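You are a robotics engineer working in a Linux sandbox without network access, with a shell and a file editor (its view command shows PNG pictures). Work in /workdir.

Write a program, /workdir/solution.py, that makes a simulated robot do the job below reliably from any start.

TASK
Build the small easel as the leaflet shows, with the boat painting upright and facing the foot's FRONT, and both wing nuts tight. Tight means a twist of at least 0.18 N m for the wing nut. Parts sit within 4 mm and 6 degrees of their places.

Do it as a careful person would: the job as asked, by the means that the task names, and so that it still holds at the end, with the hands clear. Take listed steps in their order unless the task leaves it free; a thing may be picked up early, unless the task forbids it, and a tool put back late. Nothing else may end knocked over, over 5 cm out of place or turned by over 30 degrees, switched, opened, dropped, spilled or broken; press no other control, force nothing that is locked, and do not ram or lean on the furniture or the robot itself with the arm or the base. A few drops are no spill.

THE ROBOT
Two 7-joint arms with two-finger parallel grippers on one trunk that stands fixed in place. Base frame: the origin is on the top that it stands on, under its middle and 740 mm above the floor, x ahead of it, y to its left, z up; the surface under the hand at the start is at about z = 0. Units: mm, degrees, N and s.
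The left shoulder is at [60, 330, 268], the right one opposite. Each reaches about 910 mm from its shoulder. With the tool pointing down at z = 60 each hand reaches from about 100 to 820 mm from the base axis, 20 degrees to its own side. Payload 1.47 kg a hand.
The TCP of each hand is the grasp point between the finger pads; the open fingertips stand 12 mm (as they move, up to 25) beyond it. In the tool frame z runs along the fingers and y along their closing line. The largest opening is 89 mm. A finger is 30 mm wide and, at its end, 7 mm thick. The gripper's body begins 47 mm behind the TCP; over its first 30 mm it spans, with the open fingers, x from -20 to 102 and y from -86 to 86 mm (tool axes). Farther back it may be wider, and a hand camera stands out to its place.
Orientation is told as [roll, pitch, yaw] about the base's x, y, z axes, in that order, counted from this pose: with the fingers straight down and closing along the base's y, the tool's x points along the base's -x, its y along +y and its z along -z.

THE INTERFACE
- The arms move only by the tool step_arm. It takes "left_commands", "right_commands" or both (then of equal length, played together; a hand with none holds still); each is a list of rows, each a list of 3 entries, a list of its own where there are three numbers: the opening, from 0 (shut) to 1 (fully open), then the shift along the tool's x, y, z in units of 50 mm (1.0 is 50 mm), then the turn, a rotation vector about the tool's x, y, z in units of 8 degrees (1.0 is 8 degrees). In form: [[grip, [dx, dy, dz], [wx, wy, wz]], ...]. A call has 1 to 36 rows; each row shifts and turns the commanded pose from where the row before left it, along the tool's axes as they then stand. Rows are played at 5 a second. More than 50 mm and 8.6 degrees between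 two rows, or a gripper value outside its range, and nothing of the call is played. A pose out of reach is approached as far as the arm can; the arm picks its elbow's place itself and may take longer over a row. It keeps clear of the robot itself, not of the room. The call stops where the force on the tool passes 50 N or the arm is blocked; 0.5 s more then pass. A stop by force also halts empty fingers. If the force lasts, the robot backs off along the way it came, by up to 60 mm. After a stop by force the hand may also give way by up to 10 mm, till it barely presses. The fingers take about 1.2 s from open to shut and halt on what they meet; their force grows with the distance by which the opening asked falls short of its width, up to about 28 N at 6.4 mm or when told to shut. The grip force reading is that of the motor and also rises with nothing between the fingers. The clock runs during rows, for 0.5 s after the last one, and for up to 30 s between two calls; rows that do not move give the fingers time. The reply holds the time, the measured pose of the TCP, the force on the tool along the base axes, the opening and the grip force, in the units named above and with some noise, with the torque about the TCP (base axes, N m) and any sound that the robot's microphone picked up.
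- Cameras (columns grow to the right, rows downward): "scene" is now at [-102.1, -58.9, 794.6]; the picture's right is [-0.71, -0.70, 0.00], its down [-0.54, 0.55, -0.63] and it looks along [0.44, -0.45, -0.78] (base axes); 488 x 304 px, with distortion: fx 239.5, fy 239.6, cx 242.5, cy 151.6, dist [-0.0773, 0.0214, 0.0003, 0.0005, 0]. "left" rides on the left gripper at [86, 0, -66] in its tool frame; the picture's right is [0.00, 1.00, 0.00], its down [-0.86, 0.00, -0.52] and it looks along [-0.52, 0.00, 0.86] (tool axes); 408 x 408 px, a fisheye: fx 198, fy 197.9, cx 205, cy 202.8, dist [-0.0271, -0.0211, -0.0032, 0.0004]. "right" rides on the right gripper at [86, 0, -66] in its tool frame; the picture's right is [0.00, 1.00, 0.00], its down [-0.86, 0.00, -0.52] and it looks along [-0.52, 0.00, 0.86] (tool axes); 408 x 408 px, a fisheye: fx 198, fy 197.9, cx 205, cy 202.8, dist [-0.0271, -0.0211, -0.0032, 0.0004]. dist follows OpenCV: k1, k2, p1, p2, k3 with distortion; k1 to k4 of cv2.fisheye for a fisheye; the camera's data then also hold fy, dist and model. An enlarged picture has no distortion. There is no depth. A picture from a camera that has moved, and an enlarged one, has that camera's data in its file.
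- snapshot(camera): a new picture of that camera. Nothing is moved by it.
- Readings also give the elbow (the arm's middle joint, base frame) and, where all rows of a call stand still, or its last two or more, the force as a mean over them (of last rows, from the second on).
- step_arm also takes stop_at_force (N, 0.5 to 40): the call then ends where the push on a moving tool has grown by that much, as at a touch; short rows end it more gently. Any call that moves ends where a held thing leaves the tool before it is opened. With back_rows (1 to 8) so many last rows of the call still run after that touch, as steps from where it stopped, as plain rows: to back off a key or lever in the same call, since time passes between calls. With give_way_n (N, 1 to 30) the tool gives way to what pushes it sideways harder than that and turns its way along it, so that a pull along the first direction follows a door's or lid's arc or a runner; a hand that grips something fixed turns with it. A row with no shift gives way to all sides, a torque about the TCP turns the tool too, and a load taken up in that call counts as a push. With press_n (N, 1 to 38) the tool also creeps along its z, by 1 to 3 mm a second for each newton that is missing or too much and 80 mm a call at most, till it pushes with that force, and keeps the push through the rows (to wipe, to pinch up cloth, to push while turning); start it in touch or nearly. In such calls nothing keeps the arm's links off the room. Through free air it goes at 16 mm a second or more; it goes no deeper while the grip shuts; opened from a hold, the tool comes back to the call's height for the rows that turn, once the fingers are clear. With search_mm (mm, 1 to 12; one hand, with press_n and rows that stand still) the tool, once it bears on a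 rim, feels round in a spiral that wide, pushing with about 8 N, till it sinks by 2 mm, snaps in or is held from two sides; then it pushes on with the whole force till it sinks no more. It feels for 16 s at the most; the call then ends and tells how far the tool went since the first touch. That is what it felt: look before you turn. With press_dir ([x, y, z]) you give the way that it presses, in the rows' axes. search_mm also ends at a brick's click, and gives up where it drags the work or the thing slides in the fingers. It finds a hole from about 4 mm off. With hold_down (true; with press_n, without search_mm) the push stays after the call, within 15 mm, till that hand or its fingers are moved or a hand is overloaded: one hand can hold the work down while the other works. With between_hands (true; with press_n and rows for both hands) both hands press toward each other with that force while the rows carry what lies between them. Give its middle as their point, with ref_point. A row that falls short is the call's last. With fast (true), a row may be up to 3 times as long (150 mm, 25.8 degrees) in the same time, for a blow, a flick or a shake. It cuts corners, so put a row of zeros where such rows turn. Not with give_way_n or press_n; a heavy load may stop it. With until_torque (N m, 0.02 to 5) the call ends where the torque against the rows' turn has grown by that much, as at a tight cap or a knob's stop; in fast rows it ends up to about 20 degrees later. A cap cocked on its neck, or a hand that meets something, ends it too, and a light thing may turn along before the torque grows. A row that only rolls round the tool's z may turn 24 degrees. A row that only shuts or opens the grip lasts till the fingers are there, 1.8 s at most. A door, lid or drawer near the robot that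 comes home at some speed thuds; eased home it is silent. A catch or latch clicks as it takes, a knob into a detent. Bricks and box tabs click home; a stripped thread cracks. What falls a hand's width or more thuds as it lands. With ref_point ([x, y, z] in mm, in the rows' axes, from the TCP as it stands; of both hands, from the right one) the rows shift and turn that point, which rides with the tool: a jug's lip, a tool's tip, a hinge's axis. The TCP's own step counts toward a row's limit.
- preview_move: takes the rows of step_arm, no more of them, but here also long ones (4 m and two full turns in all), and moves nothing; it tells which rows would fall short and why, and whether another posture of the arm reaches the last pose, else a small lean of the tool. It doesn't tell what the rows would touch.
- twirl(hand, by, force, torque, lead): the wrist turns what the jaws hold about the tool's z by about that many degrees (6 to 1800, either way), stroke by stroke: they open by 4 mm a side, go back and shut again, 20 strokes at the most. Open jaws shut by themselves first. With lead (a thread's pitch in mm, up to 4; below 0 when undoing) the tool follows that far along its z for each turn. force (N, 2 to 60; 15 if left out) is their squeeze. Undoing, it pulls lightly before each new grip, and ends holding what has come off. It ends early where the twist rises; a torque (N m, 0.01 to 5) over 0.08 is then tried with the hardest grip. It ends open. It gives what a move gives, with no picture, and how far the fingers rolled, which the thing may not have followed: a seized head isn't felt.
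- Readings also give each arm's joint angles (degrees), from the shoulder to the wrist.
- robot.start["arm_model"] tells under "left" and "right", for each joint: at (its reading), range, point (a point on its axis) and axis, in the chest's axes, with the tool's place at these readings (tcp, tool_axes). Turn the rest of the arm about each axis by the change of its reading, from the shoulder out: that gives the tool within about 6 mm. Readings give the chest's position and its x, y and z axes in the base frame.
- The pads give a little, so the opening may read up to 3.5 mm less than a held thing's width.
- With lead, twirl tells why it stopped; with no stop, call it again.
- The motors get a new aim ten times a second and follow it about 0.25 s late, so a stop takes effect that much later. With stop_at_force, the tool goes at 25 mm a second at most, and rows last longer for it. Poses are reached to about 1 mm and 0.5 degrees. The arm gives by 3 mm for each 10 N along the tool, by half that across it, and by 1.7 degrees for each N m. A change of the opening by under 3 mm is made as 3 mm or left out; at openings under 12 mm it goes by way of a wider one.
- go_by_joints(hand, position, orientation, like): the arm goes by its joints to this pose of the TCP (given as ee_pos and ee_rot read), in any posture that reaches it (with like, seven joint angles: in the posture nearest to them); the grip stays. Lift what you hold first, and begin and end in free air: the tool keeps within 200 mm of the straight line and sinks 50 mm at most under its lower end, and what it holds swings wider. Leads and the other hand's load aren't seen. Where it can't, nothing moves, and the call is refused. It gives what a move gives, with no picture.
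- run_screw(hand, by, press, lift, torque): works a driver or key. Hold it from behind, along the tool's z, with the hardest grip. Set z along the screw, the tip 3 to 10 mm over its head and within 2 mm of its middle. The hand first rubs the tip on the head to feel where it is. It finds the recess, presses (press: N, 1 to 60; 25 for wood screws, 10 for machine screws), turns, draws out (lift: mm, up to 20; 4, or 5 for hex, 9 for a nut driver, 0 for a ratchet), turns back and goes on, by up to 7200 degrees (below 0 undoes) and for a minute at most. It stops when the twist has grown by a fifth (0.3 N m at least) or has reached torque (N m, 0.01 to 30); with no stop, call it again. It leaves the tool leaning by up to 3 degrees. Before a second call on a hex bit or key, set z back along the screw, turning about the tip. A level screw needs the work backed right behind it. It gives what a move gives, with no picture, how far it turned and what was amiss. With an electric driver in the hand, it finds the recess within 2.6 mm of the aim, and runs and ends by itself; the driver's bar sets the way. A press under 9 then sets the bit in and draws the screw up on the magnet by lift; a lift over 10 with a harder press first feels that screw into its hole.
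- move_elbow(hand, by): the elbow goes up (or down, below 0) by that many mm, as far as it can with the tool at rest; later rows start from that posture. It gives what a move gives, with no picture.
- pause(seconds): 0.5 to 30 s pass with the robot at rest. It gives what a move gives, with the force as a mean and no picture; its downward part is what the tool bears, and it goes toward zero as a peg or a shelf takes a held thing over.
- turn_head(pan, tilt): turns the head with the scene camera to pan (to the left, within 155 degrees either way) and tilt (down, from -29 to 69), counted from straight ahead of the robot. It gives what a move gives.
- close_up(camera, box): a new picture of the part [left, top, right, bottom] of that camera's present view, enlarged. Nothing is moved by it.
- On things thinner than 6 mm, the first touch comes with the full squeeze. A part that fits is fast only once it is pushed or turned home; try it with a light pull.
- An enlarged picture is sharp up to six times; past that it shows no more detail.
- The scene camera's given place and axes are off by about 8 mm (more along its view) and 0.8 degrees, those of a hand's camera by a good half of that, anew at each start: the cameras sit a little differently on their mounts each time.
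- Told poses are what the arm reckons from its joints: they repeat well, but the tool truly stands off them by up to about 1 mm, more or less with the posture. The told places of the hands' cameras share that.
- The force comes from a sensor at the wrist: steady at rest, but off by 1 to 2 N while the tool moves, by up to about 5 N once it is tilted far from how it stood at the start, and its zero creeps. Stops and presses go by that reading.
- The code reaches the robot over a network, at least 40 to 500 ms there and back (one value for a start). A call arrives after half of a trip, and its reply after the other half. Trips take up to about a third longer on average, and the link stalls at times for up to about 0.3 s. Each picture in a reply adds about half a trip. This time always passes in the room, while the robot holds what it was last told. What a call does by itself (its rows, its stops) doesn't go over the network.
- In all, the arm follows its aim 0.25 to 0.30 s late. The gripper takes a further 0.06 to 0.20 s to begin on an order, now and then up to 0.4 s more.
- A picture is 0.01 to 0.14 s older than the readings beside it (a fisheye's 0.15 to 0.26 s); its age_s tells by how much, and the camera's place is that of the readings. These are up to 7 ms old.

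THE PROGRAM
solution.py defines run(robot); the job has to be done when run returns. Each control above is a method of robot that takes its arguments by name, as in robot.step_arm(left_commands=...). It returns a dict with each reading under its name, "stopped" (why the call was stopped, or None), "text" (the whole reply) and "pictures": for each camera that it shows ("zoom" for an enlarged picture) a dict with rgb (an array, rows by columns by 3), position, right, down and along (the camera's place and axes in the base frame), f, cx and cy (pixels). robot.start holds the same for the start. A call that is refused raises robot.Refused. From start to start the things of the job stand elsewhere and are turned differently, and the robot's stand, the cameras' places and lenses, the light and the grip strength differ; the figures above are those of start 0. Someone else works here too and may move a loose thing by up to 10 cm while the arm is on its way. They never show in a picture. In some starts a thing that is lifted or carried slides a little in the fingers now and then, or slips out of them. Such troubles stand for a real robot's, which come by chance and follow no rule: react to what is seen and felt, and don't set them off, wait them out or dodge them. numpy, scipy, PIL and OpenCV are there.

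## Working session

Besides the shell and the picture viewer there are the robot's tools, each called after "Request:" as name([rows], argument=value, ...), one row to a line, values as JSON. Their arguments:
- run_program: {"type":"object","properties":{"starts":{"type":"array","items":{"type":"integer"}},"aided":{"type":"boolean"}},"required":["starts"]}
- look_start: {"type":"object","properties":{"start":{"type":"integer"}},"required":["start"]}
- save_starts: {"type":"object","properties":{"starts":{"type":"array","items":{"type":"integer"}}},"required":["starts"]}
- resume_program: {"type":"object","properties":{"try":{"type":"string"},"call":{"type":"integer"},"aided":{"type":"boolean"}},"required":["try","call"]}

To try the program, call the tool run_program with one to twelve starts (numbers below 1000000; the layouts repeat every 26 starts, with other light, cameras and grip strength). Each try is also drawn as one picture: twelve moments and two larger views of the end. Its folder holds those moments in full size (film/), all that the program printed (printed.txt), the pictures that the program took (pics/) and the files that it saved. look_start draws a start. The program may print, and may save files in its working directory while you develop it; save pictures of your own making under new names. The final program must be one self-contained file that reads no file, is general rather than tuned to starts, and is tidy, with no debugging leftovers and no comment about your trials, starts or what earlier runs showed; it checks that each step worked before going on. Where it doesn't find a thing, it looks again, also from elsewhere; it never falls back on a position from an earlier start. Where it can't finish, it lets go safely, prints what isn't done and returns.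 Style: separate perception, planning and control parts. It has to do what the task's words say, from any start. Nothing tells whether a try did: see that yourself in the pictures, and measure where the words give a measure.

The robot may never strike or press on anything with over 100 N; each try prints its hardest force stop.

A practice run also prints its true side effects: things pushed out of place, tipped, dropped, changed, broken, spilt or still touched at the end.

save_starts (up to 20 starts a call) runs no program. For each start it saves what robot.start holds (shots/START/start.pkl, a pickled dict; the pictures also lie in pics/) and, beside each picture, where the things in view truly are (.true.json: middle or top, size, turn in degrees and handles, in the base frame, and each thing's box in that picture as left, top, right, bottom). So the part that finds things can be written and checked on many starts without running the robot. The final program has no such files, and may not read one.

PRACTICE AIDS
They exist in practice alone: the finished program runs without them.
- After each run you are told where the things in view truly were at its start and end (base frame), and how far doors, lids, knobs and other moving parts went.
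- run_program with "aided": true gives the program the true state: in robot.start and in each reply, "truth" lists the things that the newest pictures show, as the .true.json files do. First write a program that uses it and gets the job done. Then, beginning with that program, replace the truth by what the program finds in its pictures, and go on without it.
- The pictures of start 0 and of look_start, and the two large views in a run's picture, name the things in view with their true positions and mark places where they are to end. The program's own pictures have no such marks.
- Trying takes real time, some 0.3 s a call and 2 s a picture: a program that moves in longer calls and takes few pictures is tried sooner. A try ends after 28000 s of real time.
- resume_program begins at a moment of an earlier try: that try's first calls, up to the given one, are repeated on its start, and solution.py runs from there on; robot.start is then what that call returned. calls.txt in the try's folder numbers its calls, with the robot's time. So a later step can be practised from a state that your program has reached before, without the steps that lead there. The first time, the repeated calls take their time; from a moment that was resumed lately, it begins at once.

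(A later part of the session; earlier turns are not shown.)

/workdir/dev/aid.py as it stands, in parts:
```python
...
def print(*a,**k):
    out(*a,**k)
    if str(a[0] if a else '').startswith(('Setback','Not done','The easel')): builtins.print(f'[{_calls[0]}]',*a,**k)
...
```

View /workdir/dev/o.png

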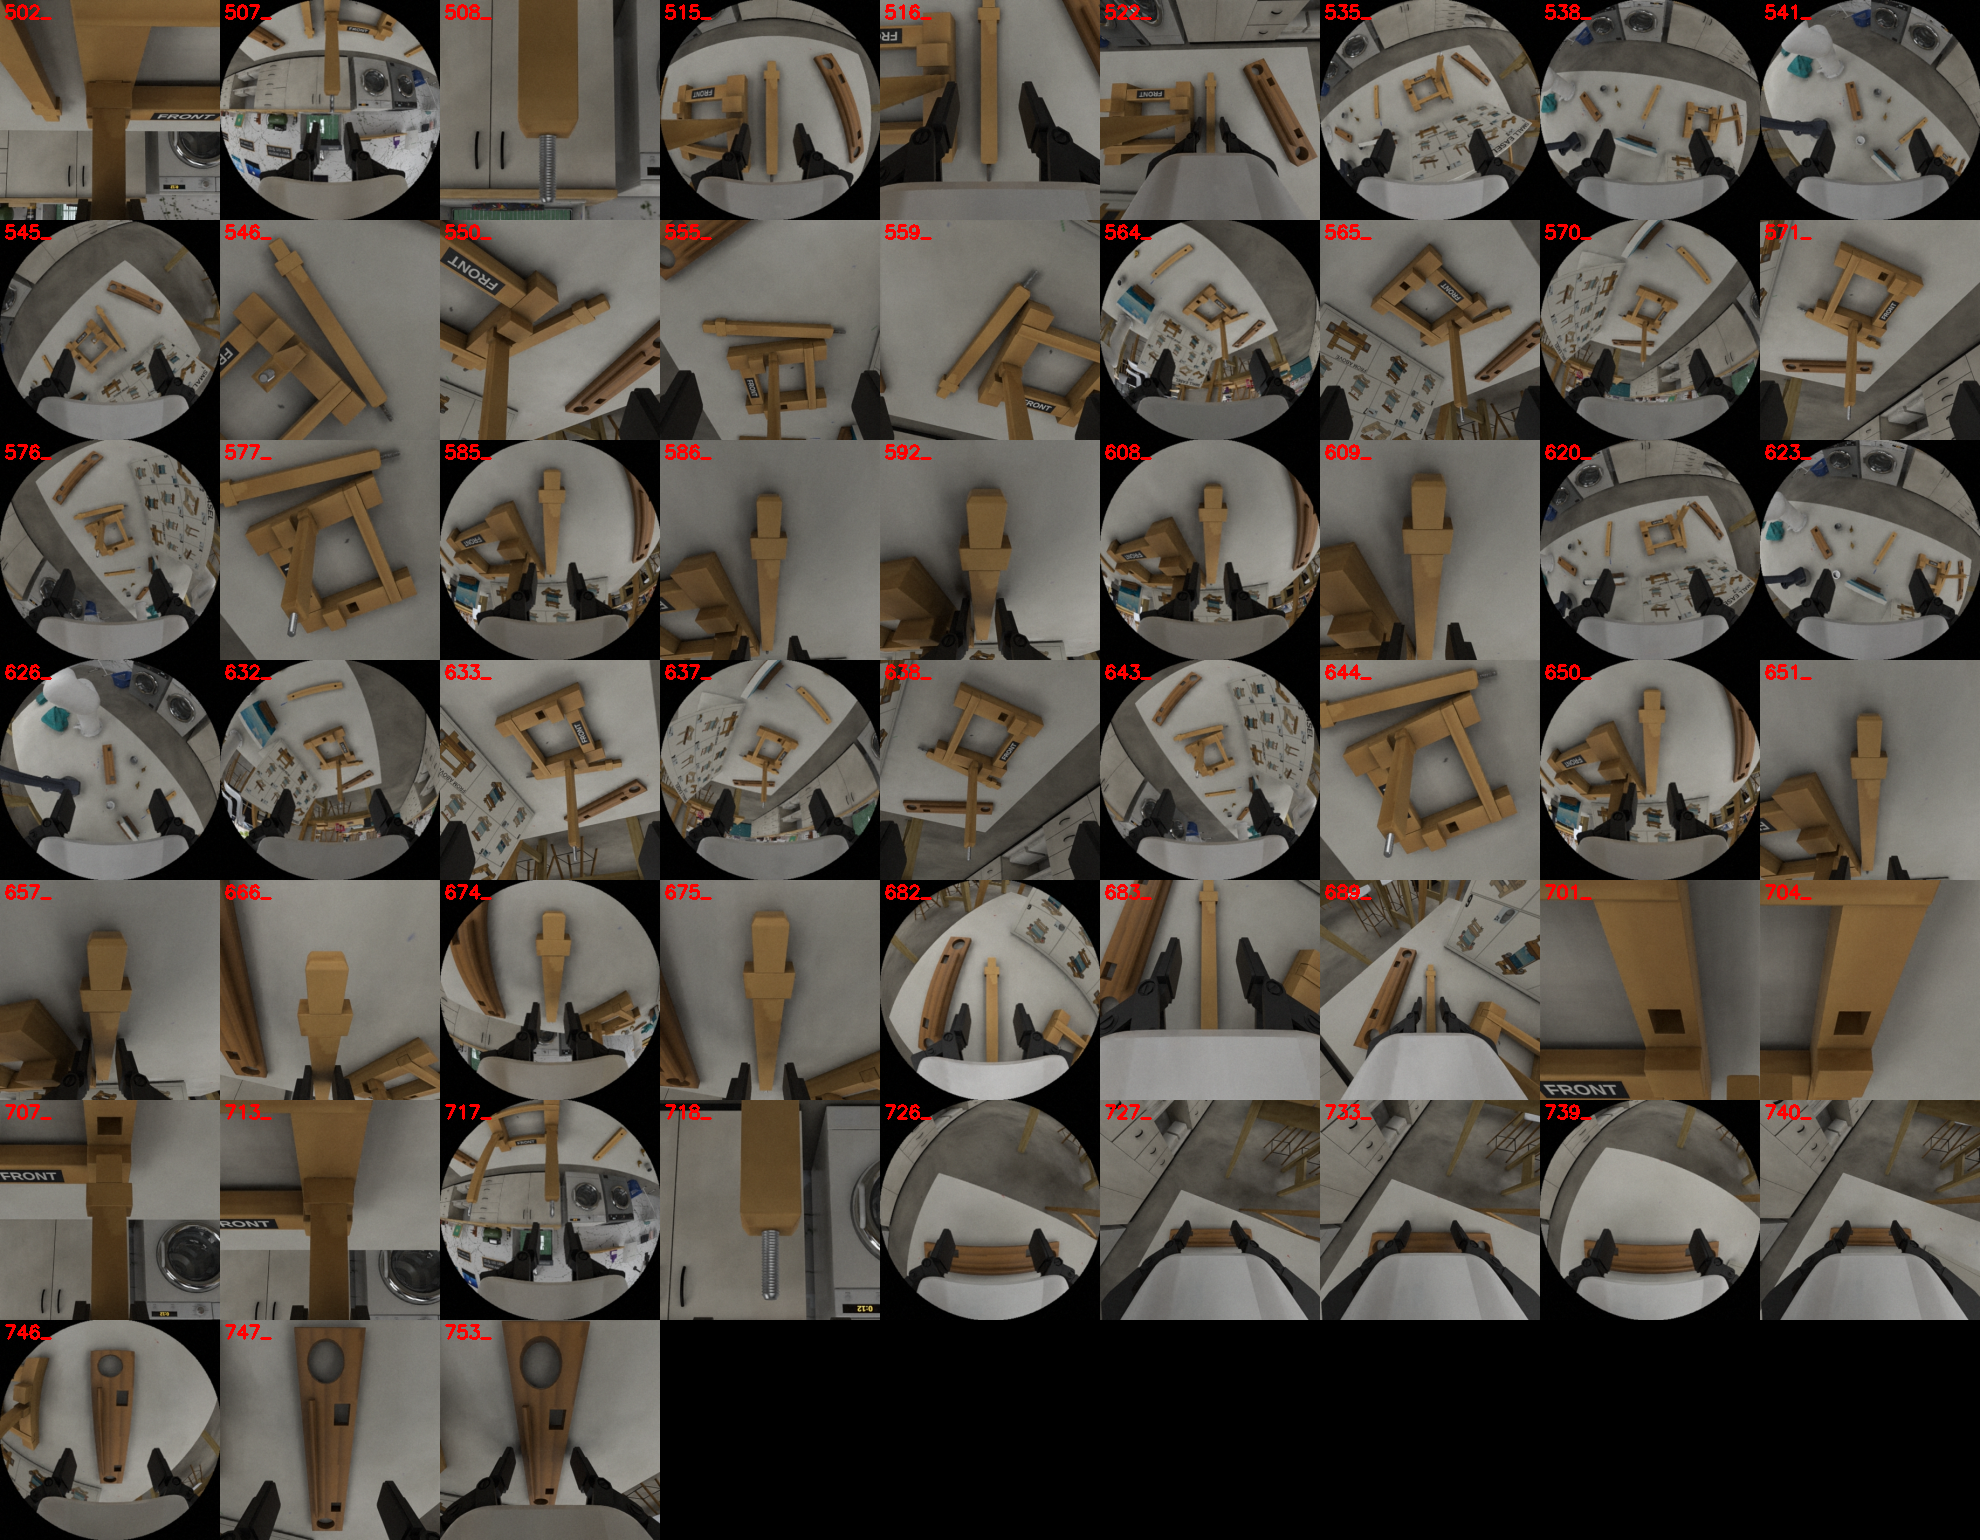

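```bash
cd /workdir; cmp solution.py /tmp/final_077.py && cmp solution.py runs/077_start260/solution.py && echo same
```

```text
same
```

Request:
run_program(starts=[272,273,274,275,276,277,278,279,280,281,282,284])

```text
start 272: the program ran to its end; ended at 1372 s after 886 calls; force stops 0; side effects: none; picture: runs/079_start272/film.png
truly, at the start (base frame, mm): easel foot middle [586.0, -256.0, 22.0], turned 125.0 degrees; notched back rail middle [418.0, -46.0, 13.0], turned -119.0 degrees; easel upright middle [672.0, -379.0, 7.0], turned 133.0 degrees; dipper cup middle [158.0, -9.0, 16.0], turned -117.0 degrees; easel upright middle [757.0, -376.0, 7.0], turned 137.0 degrees; dipper cup middle [417.0, -336.0, 16.0], turned -33.0 degrees; easel ledge middle [784.0, -507.0, 11.0], turned -112.0 degrees; small boat painting middle [333.0, -175.0, 68.0], turned 150.0 degrees; canvas clamp middle [494.0, -91.0, 11.0], turned -142.0 degrees; head rail middle [738.0, -215.0, 6.0], turned 133.0 degrees; wing nut middle [408.0, 62.0, 9.0], turned -32.0 degrees; wing nut middle [265.0, -31.0, 9.0], turned -165.0 degrees; leaflet middle [401.0, -594.0, 133.0], turned 133.0 degrees; canvas holder middle [333.0, -175.0, 15.0], turned 150.0 degrees
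truly, at the end (base frame, mm): easel foot middle [586.0, -260.0, 22.0], turned 124.0 degrees; notched back rail middle [541.0, -291.0, 17.0], turned 124.0 degrees; easel upright middle [551.0, -200.0, 125.0], turned -57.0 degrees; dipper cup middle [666.0, -343.0, 58.0], turned 161.0 degrees; easel upright middle [629.0, -315.0, 125.0], turned -58.0 degrees; dipper cup middle [541.0, -154.0, 58.0], turned 52.0 degrees; easel ledge middle [601.0, -250.0, 55.0], turned 124.0 degrees; small boat painting middle [604.0, -248.0, 116.0], turned 124.0 degrees; canvas clamp middle [597.0, -252.0, 179.0], turned 124.0 degrees; head rail middle [590.0, -256.0, 227.0], turned 124.0 degrees; wing nut middle [550.0, -200.0, 243.0], turned 75.0 degrees; wing nut middle [629.0, -315.0, 243.0], turned 54.0 degrees; leaflet middle [401.0, -594.0, 133.0], turned 133.0 degrees
The easel is built, and both wing nuts are tight.

start 273: the program ran to its end; ended at 1305 s after 864 calls; force stops 0; side effects: none; picture: runs/079_start273/film.png
truly, at the start (base frame, mm): easel foot middle [545.0, -270.0, 22.0], turned 159.0 degrees; notched back rail middle [217.0, -47.0, 13.0], turned -135.0 degrees; easel upright middle [683.0, -338.0, 7.0], turned 137.0 degrees; dipper cup middle [231.0, 48.0, 16.0], turned -90.0 degrees; easel upright middle [724.0, -384.0, 7.0], turned 131.0 degrees; dipper cup middle [178.0, 92.0, 16.0], turned -131.0 degrees; easel ledge middle [764.0, -537.0, 11.0], turned 70.0 degrees; small boat painting middle [292.0, -181.0, 68.0], turned 110.0 degrees; canvas clamp middle [468.0, -96.0, 11.0], turned -134.0 degrees; head rail middle [376.0, -35.0, 6.0], turned -120.0 degrees; wing nut middle [323.0, 81.0, 11.0], turned -138.0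 degrees; wing nut middle [369.0, 59.0, 11.0], turned -130.0 degrees; leaflet middle [387.0, -548.0, 133.0], turned 127.0 degrees; canvas holder middle [292.0, -181.0, 15.0], turned 110.0 degrees
truly, at the end (base frame, mm): easel foot middle [546.0, -268.0, 22.0], turned 158.0 degrees; notched back rail middle [525.0, -319.0, 17.0], turned 158.0 degrees; easel upright middle [612.0, -290.0, 125.0], turned -24.0 degrees; dipper cup middle [449.0, -206.0, 58.0], turned -115.0 degrees; easel upright middle [483.0, -237.0, 125.0], turned 157.0 degrees; dipper cup middle [658.0, -292.0, 58.0], turned -174.0 degrees; easel ledge middle [553.0, -251.0, 55.0], turned 158.0 degrees; small boat painting middle [555.0, -248.0, 116.0], turned 158.0 degrees; canvas clamp middle [551.0, -255.0, 179.0], turned 158.0 degrees; head rail middle [547.0, -263.0, 227.0], turned 158.0 degrees; wing nut middle [612.0, -290.0, 243.0], turned -113.0 degrees; wing nut middle [483.0, -237.0, 243.0], turned -113.0 degrees; leaflet middle [387.0, -548.0, 133.0], turned 127.0 degrees
Setback: the arm was stopped on its way: stopped (right hand): the held thing left the tool; the commanded pose is now the measured one.
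The easel is built, and both wing nuts are tight.

start 274: the program ran to its end; ended at 1573 s after 962 calls; force stops 0; side effects: none; picture: runs/079_start274/film.png
truly, at the start (base frame, mm): easel foot middle [570.0, -256.0, 22.0], turned -172.0 degrees; notched back rail middle [389.0, -9.0, 13.0], turned -121.0 degrees; easel upright middle [695.0, -352.0, 7.0], turned 137.0 degrees; dipper cup middle [546.0, 33.0, 16.0], turned -132.0 degrees; easel upright middle [722.0, -409.0, 7.0], turned 138.0 degrees; dipper cup middle [432.0, -350.0, 16.0], turned -26.0 degrees; easel ledge middle [773.0, -504.0, 11.0], turned -153.0 degrees; small boat painting middle [302.0, -177.0, 68.0], turned 122.0 degrees; canvas clamp middle [652.0, -103.0, 11.0], turned -47.0 degrees; head rail middle [427.0, -88.0, 6.0], turned -131.0 degrees; wing nut middle [411.0, 121.0, 11.0], turned -169.0 degrees; wing nut middle [368.0, 70.0, 11.0], turned -132.0 degrees; leaflet middle [411.0, -587.0, 133.0], turned 138.0 degrees; canvas holder middle [302.0, -177.0, 15.0], turned 122.0 degrees
truly, at the end (base frame, mm): easel foot middle [532.0, -258.0, 22.0], turned -173.0 degrees; notched back rail middle [538.0, -313.0, 17.0], turned -173.0 degrees; easel upright middle [600.0, -244.0, 125.0], turned -174.0 degrees; dipper cup middle [642.0, -224.0, 58.0], turned -146.0 degrees; easel upright middle [462.0, -261.0, 125.0], turned -175.0 degrees; dipper cup middle [417.0, -250.0, 58.0], turned 15.0 degrees; easel ledge middle [530.0, -240.0, 55.0], turned -173.0 degrees; small boat painting middle [530.0, -237.0, 116.0], turned -173.0 degrees; canvas clamp middle [530.0, -244.0, 179.0], turned -173.0 degrees; head rail middle [531.0, -254.0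, 227.0], turned -173.0 degrees; wing nut middle [462.0, -261.0, 243.0], turned -118.0 degrees; wing nut middle [600.0, -244.0, 243.0], turned -102.0 degrees; leaflet middle [411.0, -587.0, 133.0], turned 138.0 degrees
Setback: the wing nut is not between the fingers.
Setback: the wing nut is not between the fingers.
The easel is built, and both wing nuts are tight.

start 275: the program ran to its end; ended at 1789 s after 1100 calls; force stops 0; side effects: none; picture: runs/079_start275/film.png
truly, at the start (base frame, mm): easel foot middle [578.0, -311.0, 22.0], turned -133.0 degrees; notched back rail middle [402.0, -37.0, 13.0], turned -133.0 degrees; easel upright middle [717.0, -386.0, 7.0], turned 148.0 degrees; dipper cup middle [171.0, -78.0, 16.0], turned -174.0 degrees; easel upright middle [710.0, -537.0, 7.0], turned 135.0 degrees; dipper cup middle [286.0, -30.0, 16.0], turned -48.0 degrees; easel ledge middle [784.0, -634.0, 11.0], turned 47.0 degrees; small boat painting middle [340.0, -288.0, 68.0], turned 127.0 degrees; canvas clamp middle [481.0, -184.0, 11.0], turned -128.0 degrees; head rail middle [404.0, -142.0, 6.0], turned -139.0 degrees; wing nut middle [399.0, 63.0, 11.0], turned -143.0 degrees; wing nut middle [350.0, 32.0, 9.0], turned 103.0 degrees; leaflet middle [361.0, -608.0, 133.0], turned 133.0 degrees; canvas holder middle [340.0, -288.0, 15.0], turned 127.0 degrees
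truly, at the end (base frame, mm): easel foot middle [578.0, -309.0, 22.0], turned -133.0 degrees; notched back rail middle [618.0, -346.0, 17.0], turned -133.0 degrees; easel upright middle [526.0, -356.0, 125.0], turned 45.0 degrees; dipper cup middle [484.0, -376.0, 58.0], turned 53.0 degrees; easel upright middle [622.0, -254.0, 125.0], turned -136.0 degrees; dipper cup middle [641.0, -211.0, 58.0], turned -40.0 degrees; easel ledge middle [565.0, -296.0, 55.0], turned -134.0 degrees; small boat painting middle [562.0, -293.0, 116.0], turned -133.0 degrees; canvas clamp middle [567.0, -299.0, 179.0], turned -134.0 degrees; head rail middle [573.0, -305.0, 227.0], turned -133.0 degrees; wing nut middle [526.0, -356.0, 243.0], turned -121.0 degrees; wing nut middle [622.0, -254.0, 243.0], turned -104.0 degrees; canvas holder middle [340.0, -288.0, 15.0], turned 127.0 degrees
Setback: the wing nut is not where it was.
Setback: out of place: painting.
Setback: out of place: painting.
Setback: no loose painting is in sight.
The easel is built, and both wing nuts are tight.

start 276: the program ran to its end; ended at 1577 s after 945 calls; force stops 0; side effects: none; picture: runs/079_start276/film.png
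truly, at the start (base frame, mm): easel foot middle [613.0, -380.0, 22.0], turned -59.0 degrees; notched back rail middle [442.0, -113.0, 13.0], turned 27.0 degrees; easel upright middle [741.0, -461.0, 7.0], turned 137.0 degrees; dipper cup middle [646.0, -185.0, 16.0], turned -57.0 degrees; easel upright middle [800.0, -479.0, 7.0], turned 137.0 degrees; dipper cup middle [356.0, 26.0, 16.0], turned 32.0 degrees; easel ledge middle [835.0, -592.0, 11.0], turned -121.0 degrees; small boat painting middle [369.0, -319.0, 68.0], turned 139.0 degrees; canvas clamp middle [509.0, -222.0, 11.0], turned -131.0 degrees; head rail middle [246.0, -191.0, 6.0], turned 30.0 degrees; wing nut middle [442.0, -7.0, 9.0], turned 139.0 degrees; wing nut middle [355.0, -59.0, 9.0], turned -30.0 degrees; canvas holder middle [369.0, -319.0, 15.0], turned 139.0 degrees; leaflet middle [443.0, -643.0, 133.0], turned 143.0 degrees
truly, at the end (base frame, mm): easel foot middle [609.0, -382.0, 22.0], turned -59.0 degrees; notched back rail middle [656.0, -353.0, 17.0], turned -59.0 degrees; easel upright middle [568.0, -325.0, 125.0], turned -60.0 degrees; dipper cup middle [533.0, -296.0, 58.0], turned -94.0 degrees; easel upright middle [641.0, -444.0, 125.0], turned -59.0 degrees; dipper cup middle [650.0, -490.0, 58.0], turned -26.0 degrees; easel ledge middle [594.0, -391.0, 55.0], turned -59.0 degrees; small boat painting middle [590.0, -393.0, 116.0], turned -59.0 degrees; canvas clamp middle [597.0, -389.0, 179.0], turned -59.0 degrees; head rail middle [604.0, -385.0, 227.0], turned -58.0 degrees; wing nut middle [568.0, -325.0, 243.0], turned -124.0 degrees; wing nut middle [641.0, -443.0, 243.0], turned 52.0 degrees; leaflet middle [443.0, -643.0, 133.0], turned 143.0 degrees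; canvas holder middle [369.0, -319.0, 15.0], turned 139.0 degrees
Setback: the ledge did not come along.
The easel is built, and both wing nuts are tight.

start 277: the program ran to its end; ended at 1358 s after 856 calls; force stops 0; side effects: none; picture: runs/079_start277/film.png
truly, at the start (base frame, mm): easel foot middle [514.0, -213.0, 22.0], turned 45.0 degrees; notched back rail middle [324.0, 50.0, 13.0], turned -142.0 degrees; easel upright middle [628.0, -288.0, 7.0], turned 138.0 degrees; dipper cup middle [188.0, 96.0, 16.0], turned 49.0 degrees; easel upright middle [665.0, -325.0, 7.0], turned 135.0 degrees; dipper cup middle [306.0, 231.0, 16.0], turned -57.0 degrees; easel ledge middle [775.0, -396.0, 11.0], turned -116.0 degrees; small boat painting middle [231.0, -91.0, 68.0], turned 103.0 degrees; canvas clamp middle [424.0, -20.0, 11.0], turned -132.0 degrees; head rail middle [618.0, -102.0, 6.0], turned -37.0 degrees; wing nut middle [438.0, 94.0, 9.0], turned -137.0 degrees; wing nut middle [250.0, 67.0, 11.0], turned -88.0 degrees; leaflet middle [408.0, -493.0, 133.0], turned 156.0 degrees; canvas holder middle [231.0, -91.0, 15.0], turned 103.0 degrees
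truly, at the end (base frame, mm): easel foot middle [513.0, -212.0, 22.0], turned 45.0 degrees; notched back rail middle [474.0, -173.0, 17.0], turned -135.0 degrees; easel upright middle [467.0, -265.0, 125.0], turned 43.0 degrees; dipper cup middle [607.0, -145.0, 58.0], turned 57.0 degrees; easel upright middle [565.0, -166.0, 125.0], turned -136.0 degrees; dipper cup middle [447.0, -306.0, 58.0], turned -150.0 degrees; easel ledge middle [525.0, -224.0, 55.0], turned 45.0 degrees; small boat painting middle [528.0, -227.0, 116.0], turned 46.0 degrees; canvas clamp middle [522.0, -222.0, 179.0], turned 45.0 degrees; head rail middle [517.0, -215.0, 227.0], turned 45.0 degrees; wing nut middle [467.0, -265.0, 243.0], turned -104.0 degrees; wing nut middle [565.0, -166.0, 243.0], turned -105.0 degrees; leaflet middle [408.0, -493.0, 133.0], turned 156.0 degrees
Setback: the canvas clamp is not where it was.
The easel is built, and both wing nuts are tight.

start 278: the program ran to its end; ended at 1308 s after 759 calls; force stops 0; side effects: none; picture: runs/079_start278/film.png
truly, at the start (base frame, mm): easel foot middle [572.0, -278.0, 22.0], turned 153.0 degrees; notched back rail middle [418.0, -3.0, 13.0], turned 49.0 degrees; easel upright middle [692.0, -358.0, 7.0], turned 137.0 degrees; dipper cup middle [274.0, -16.0, 16.0], turned 71.0 degrees; easel upright middle [766.0, -376.0, 7.0], turned 140.0 degrees; dipper cup middle [167.0, -160.0, 16.0], turned -51.0 degrees; easel ledge middle [821.0, -495.0, 11.0], turned 68.0 degrees; small boat painting middle [322.0, -194.0, 68.0], turned 163.0 degrees; canvas clamp middle [534.0, -88.0, 11.0], turned -136.0 degrees; head rail middle [452.0, -62.0, 6.0], turned -133.0 degrees;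 wing nut middle [385.0, 93.0, 11.0], turned -136.0 degrees; wing nut middle [358.0, 18.0, 11.0], turned -94.0 degrees; leaflet middle [446.0, -521.0, 133.0], turned 141.0 degrees; canvas holder middle [322.0, -194.0, 15.0], turned 163.0 degrees
truly, at the end (base frame, mm): easel foot middle [575.0, -276.0, 22.0], turned 153.0 degrees; notched back rail middle [549.0, -324.0, 17.0], turned -27.0 degrees; easel upright middle [515.0, -240.0, 125.0], turned 151.0 degrees; dipper cup middle [484.0, -205.0, 58.0], turned 90.0 degrees; easel upright middle [639.0, -303.0, 125.0], turned -28.0 degrees; dipper cup middle [685.0, -310.0, 58.0], turned 180.0 degrees; easel ledge middle [583.0, -260.0, 55.0], turned 153.0 degrees; small boat painting middle [585.0, -257.0, 116.0], turned 152.0 degrees; canvas clamp middle [581.0, -264.0, 179.0], turned 152.0 degrees; head rail middle [577.0, -272.0, 227.0], turned 153.0 degrees; wing nut middle [515.0, -240.0, 244.0], turned -102.0 degrees; wing nut middle [639.0, -304.0, 243.0], turned -117.0 degrees; leaflet middle [446.0, -521.0, 133.0], turned 141.0 degrees
The easel is built, and both wing nuts are tight.

start 279: the program ran to its end; ended at 1242 s after 790 calls; force stops 0; side effects: none; picture: runs/079_start279/film.png
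truly, at the start (base frame, mm): easel foot middle [622.0, -222.0, 22.0], turned 145.0 degrees; notched back rail middle [322.0, 132.0, 13.0], turned -141.0 degrees; easel upright middle [710.0, -348.0, 7.0], turned 135.0 degrees; dipper cup middle [438.0, 60.0, 16.0], turned 141.0 degrees; easel upright middle [736.0, -395.0, 7.0], turned 135.0 degrees; dipper cup middle [308.0, -64.0, 16.0], turned -111.0 degrees; easel ledge middle [742.0, -510.0, 11.0], turned -125.0 degrees; small boat painting middle [363.0, -180.0, 68.0], turned 130.0 degrees; canvas clamp middle [513.0, -84.0, 11.0], turned -155.0 degrees; head rail middle [442.0, -39.0, 6.0], turned -135.0 degrees; wing nut middle [410.0, 134.0, 11.0], turned -153.0 degrees; wing nut middle [309.0, 32.0, 11.0], turned -135.0 degrees; leaflet middle [370.0, -561.0, 133.0], turned 132.0 degrees; canvas holder middle [363.0, -180.0, 15.0], turned 130.0 degrees
truly, at the end (base frame, mm): easel foot middle [624.0, -219.0, 22.0], turned 145.0 degrees; notched back rail middle [592.0, -264.0, 17.0], turned 145.0 degrees; easel upright middle [570.0, -175.0, 125.0], turned -36.0 degrees; dipper cup middle [729.0, -267.0, 58.0], turned 82.0 degrees; easel upright middle [684.0, -255.0, 125.0], turned -37.0 degrees; dipper cup middle [544.0, -138.0, 58.0], turned -98.0 degrees; easel ledge middle [634.0, -205.0, 55.0], turned 145.0 degrees; small boat painting middle [637.0, -201.0, 116.0], turned 145.0 degrees; canvas clamp middle [632.0, -208.0, 179.0], turned 145.0 degrees; head rail middle [627.0, -214.0, 227.0], turned 145.0 degrees; wing nut middle [683.0, -255.0, 243.0], turned -104.0 degrees; wing nut middle [570.0, -175.0, 243.0], turned -106.0 degrees
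Setback: the canvas clamp has moved.
The easel is built, and both wing nuts are tight.

start 280: the program ran to its end; ended at 1137 s after 724 calls; force stops 0; side effects: none; picture: runs/079_start280/film.png
truly, at the start (base frame, mm): easel foot middle [532.0, -280.0, 22.0], turned 127.0 degrees; notched back rail middle [651.0, -132.0, 13.0], turned 120.0 degrees; easel upright middle [714.0, -315.0, 7.0], turned 126.0 degrees; dipper cup middle [225.0, 104.0, 16.0], turned -47.0 degrees; easel upright middle [745.0, -386.0, 7.0], turned 135.0 degrees; dipper cup middle [180.0, 45.0, 16.0], turned -55.0 degrees; easel ledge middle [835.0, -466.0, 11.0], turned 73.0 degrees; small boat painting middle [291.0, -167.0, 68.0], turned 114.0 degrees; canvas clamp middle [503.0, -65.0, 11.0], turned -145.0 degrees; head rail middle [418.0, -18.0, 6.0], turned -146.0 degrees; wing nut middle [432.0, 116.0, 11.0], turned -159.0 degrees; wing nut middle [341.0, 65.0, 11.0], turned -96.0 degrees; leaflet middle [395.0, -522.0, 133.0], turned 143.0 degrees; canvas holder middle [291.0, -167.0, 15.0], turned 114.0 degrees
truly, at the end (base frame, mm): easel foot middle [529.0, -280.0, 22.0], turned 127.0 degrees; notched back rail middle [485.0, -313.0, 17.0], turned 127.0 degrees; easel upright middle [575.0, -333.0, 125.0], turned -54.0 degrees; dipper cup middle [615.0, -357.0, 58.0], turned -63.0 degrees; easel upright middle [491.0, -221.0, 125.0], turned 125.0 degrees; dipper cup middle [478.0, -176.0, 58.0], turned -49.0 degrees; easel ledge middle [544.0, -269.0, 55.0], turned 127.0 degrees; small boat painting middle [546.0, -266.0, 116.0], turned 127.0 degrees; canvas clamp middle [540.0, -272.0, 179.0], turned 127.0 degrees; head rail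 middle [533.0, -278.0, 227.0], turned 127.0 degrees; wing nut middle [491.0, -221.0, 243.0], turned -103.0 degrees; wing nut middle [575.0, -333.0, 243.0], turned -121.0 degrees; leaflet middle [395.0, -522.0, 133.0], turned 143.0 degrees
The easel is built, and both wing nuts are tight.

start 281: the program ran to its end; ended at 1601 s after 839 calls; force stops 0; side effects: none; picture: runs/079_start281/film.png
truly, at the start (base frame, mm): easel foot middle [630.0, -195.0, 22.0], turned -46.0 degrees; notched back rail middle [182.0, -92.0, 13.0], turned -24.0 degrees; easel upright middle [708.0, -336.0, 7.0], turned 144.0 degrees; dipper cup middle [203.0, 13.0, 16.0], turned -52.0 degrees; easel upright middle [725.0, -411.0, 7.0], turned 135.0 degrees; dipper cup middle [332.0, 123.0, 16.0], turned 112.0 degrees; easel ledge middle [818.0, -476.0, 11.0], turned 66.0 degrees; small boat painting middle [368.0, -212.0, 68.0], turned 150.0 degrees; canvas clamp middle [498.0, -81.0, 11.0], turned -138.0 degrees; head rail middle [391.0, -33.0, 6.0], turned -127.0 degrees; wing nut middle [421.0, 101.0, 11.0], turned -149.0 degrees; wing nut middle [316.0, 26.0, 11.0], turned -104.0 degrees; leaflet middle [509.0, -557.0, 133.0], turned 138.0 degrees; canvas holder middle [368.0, -212.0, 15.0], turned 150.0 degrees
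truly, at the end (base frame, mm): easel foot middle [632.0, -193.0, 22.0], turned -47.0 degrees; notched back rail middle [672.0, -156.0, 17.0], turned -47.0 degrees; easel upright middle [581.0, -146.0, 125.0], turned -48.0 degrees; dipper cup middle [693.0, -292.0, 58.0], turned -140.0 degrees; easel upright middle [676.0, -248.0, 125.0], turned -49.0 degrees; dipper cup middle [541.0, -124.0, 58.0], turned 125.0 degrees; easel ledge middle [619.0, -206.0, 55.0], turned -47.0 degrees; small boat painting middle [616.0, -209.0, 116.0], turned -47.0 degrees; canvas clamp middle [622.0, -203.0, 179.0], turned -47.0 degrees; head rail middle [628.0, -196.0, 227.0], turned 133.0 degrees; wing nut middle [676.0, -248.0, 243.0], turned -119.0 degrees; wing nut middle [581.0, -146.0, 243.0], turned -99.0 degrees; canvas holder middle [368.0, -212.0, 15.0], turned 150.0 degrees; leaflet middle [509.0, -557.0, 133.0], turned 138.0 degrees
Setback: the ledge has moved between the fingers.
The easel is built, and both wing nuts are tight.

start 282: the program ran to its end; ended at 2006 s after 1037 calls; force stops 0; side effects: none; picture: runs/079_start282/film.png
truly, at the start (base frame, mm): easel foot middle [615.0, -349.0, 22.0], turned 55.0 degrees; notched back rail middle [640.0, -43.0, 13.0], turned 136.0 degrees; easel upright middle [755.0, -400.0, 7.0], turned 134.0 degrees; dipper cup middle [302.0, -148.0, 16.0], turned 14.0 degrees; easel upright middle [806.0, -447.0, 7.0], turned 128.0 degrees; dipper cup middle [387.0, 64.0, 16.0], turned 94.0 degrees; easel ledge middle [820.0, -600.0, 11.0], turned 24.0 degrees; small boat painting middle [426.0, -244.0, 68.0], turned 133.0 degrees; canvas clamp middle [571.0, -158.0, 11.0], turned -131.0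 degrees; head rail middle [313.0, -262.0, 6.0], turned -45.0 degrees; wing nut middle [495.0, 49.0, 11.0], turned -178.0 degrees; wing nut middle [448.0, -75.0, 11.0], turned -144.0 degrees; leaflet middle [422.0, -574.0, 133.0], turned 132.0 degrees; canvas holder middle [426.0, -244.0, 15.0], turned 133.0 degrees
truly, at the end (base frame, mm): easel foot middle [617.0, -343.0, 22.0], turned 55.0 degrees; notched back rail middle [572.0, -312.0, 17.0], turned 54.0 degrees; easel upright middle [581.0, -403.0, 125.0], turned -127.0 degrees; dipper cup middle [568.0, -447.0, 58.0], turned -51.0 degrees; easel upright middle [661.0, -289.0, 125.0], turned 53.0 degrees; dipper cup middle [700.0, -262.0, 58.0], turned 90.0 degrees; easel ledge middle [631.0, -353.0, 55.0], turned 55.0 degrees; small boat painting middle [634.0, -355.0, 116.0], turned 55.0 degrees; canvas clamp middle [628.0, -351.0, 179.0], turned 55.0 degrees; head rail middle [620.0, -346.0, 227.0], turned -125.0 degrees; wing nut middle [581.0, -403.0, 243.0], turned -132.0 degrees; wing nut middle [661.0, -289.0, 243.0], turned -119.0 degrees; leaflet middle [422.0, -574.0, 133.0], turned 132.0 degrees; canvas holder middle [426.0, -244.0, 15.0], turned 133.0 degrees
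Setback: the ledge does not go down into its place.
Setback: out of place: upright.
The easel is built, and both wing nuts are tight.

start 284: the program ran to its end; ended at 1730 s after 1056 calls; force stops 0; side effects: none; picture: runs/079_start284/film.png
truly, at the start (base frame, mm): easel foot middle [588.0, -291.0, 22.0], turned 133.0 degrees; notched back rail middle [445.0, 63.0, 13.0], turned -44.0 degrees; easel upright middle [659.0, -440.0, 7.0], turned 142.0 degrees; dipper cup middle [284.0, 44.0, 16.0], turned 63.0 degrees; easel upright middle [695.0, -503.0, 7.0], turned 136.0 degrees; dipper cup middle [155.0, -72.0, 16.0], turned 100.0 degrees; easel ledge middle [795.0, -529.0, 11.0], turned 52.0 degrees; small boat painting middle [366.0, -304.0, 68.0], turned 161.0 degrees; canvas clamp middle [495.0, -161.0, 11.0], turned 46.0 degrees; head rail middle [375.0, -115.0, 6.0], turned -151.0 degrees; wing nut middle [384.0, 42.0, 11.0], turned -146.0 degrees; wing nut middle [291.0, -77.0, 11.0], turned -91.0 degrees; leaflet middle [373.0, -602.0, 133.0], turned 123.0 degrees; canvas holder middle [366.0, -304.0, 15.0], turned 161.0 degrees
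truly, at the end (base frame, mm): easel foot middle [592.0, -291.0, 22.0], turned 132.0 degrees; notched back rail middle [550.0, -327.0, 17.0], turned -48.0 degrees; easel upright middle [549.0, -236.0, 125.0], turned 131.0 degrees; dipper cup middle [532.0, -192.0, 58.0], turned 69.0 degrees; easel upright middle [642.0, -339.0, 125.0], turned -50.0 degrees; dipper cup middle [683.0, -362.0, 58.0], turned -46.0 degrees; easel ledge middle [605.0, -279.0, 55.0], turned 132.0 degrees; small boat painting middle [608.0, -277.0, 116.0], turned 132.0 degrees; canvas clamp middle [602.0, -282.0, 179.0], turned 132.0 degrees; head rail middle [595.0, -287.0, 227.0], turned 132.0 degrees; wing nut middle [549.0, -236.0, 243.0], turned -118.0 degrees; wing nut middle [642.0, -339.0, 243.0], turned -119.0 degrees; leaflet middle [373.0, -602.0, 133.0], turned 123.0 degrees
Setback: the arm was stopped on its way: stopped (right hand): the held thing left the tool; the commanded pose is now the measured one.
Setback: the wing nut is not between the fingers.
Setback: the arm was stopped on its way: stopped (right hand): the held thing left the tool; the commanded pose is now the measured one.
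The easel is built, and both wing nuts are tight.
```

```bash
cd /workdir; cat > dev/sheet.py <<'E'
import cv2,glob,numpy as np,os,sys
run,a,b=sys.argv[1],int(sys.argv[2]),int(sys.argv[3]); size=int(sys.argv[4]) if len(sys.argv)>4 else 220; pat=sys.argv[5] if len(sys.argv)>5 else ''
num=lambda f:int(os.path.basename(f).split('_')[0])
fs=[f for f in sorted(glob.glob(f'/workdir/runs/{run}/pics/*{pat}.png'),key=num) if a<=num(f)<=b]
print(len(fs)); n=1980//size; ims=[]
for f in fs[:n*n]:
    im=cv2.resize(cv2.imread(f),(size,size),interpolation=cv2.INTER_AREA); cv2.putText(im,str(num(f)),(4,18),0,.6,(0,0,255),2); ims.append(im)
while len(ims)%n: ims.append(ims[0]*0)
cv2.imwrite('/workdir/dev/o.png',np.vstack([np.hstack(ims[i:i+n]) for i in range(0,len(ims),n)]))
E
python dev/sheet.py 079_start275 560 1100 180
```

```text
113
```

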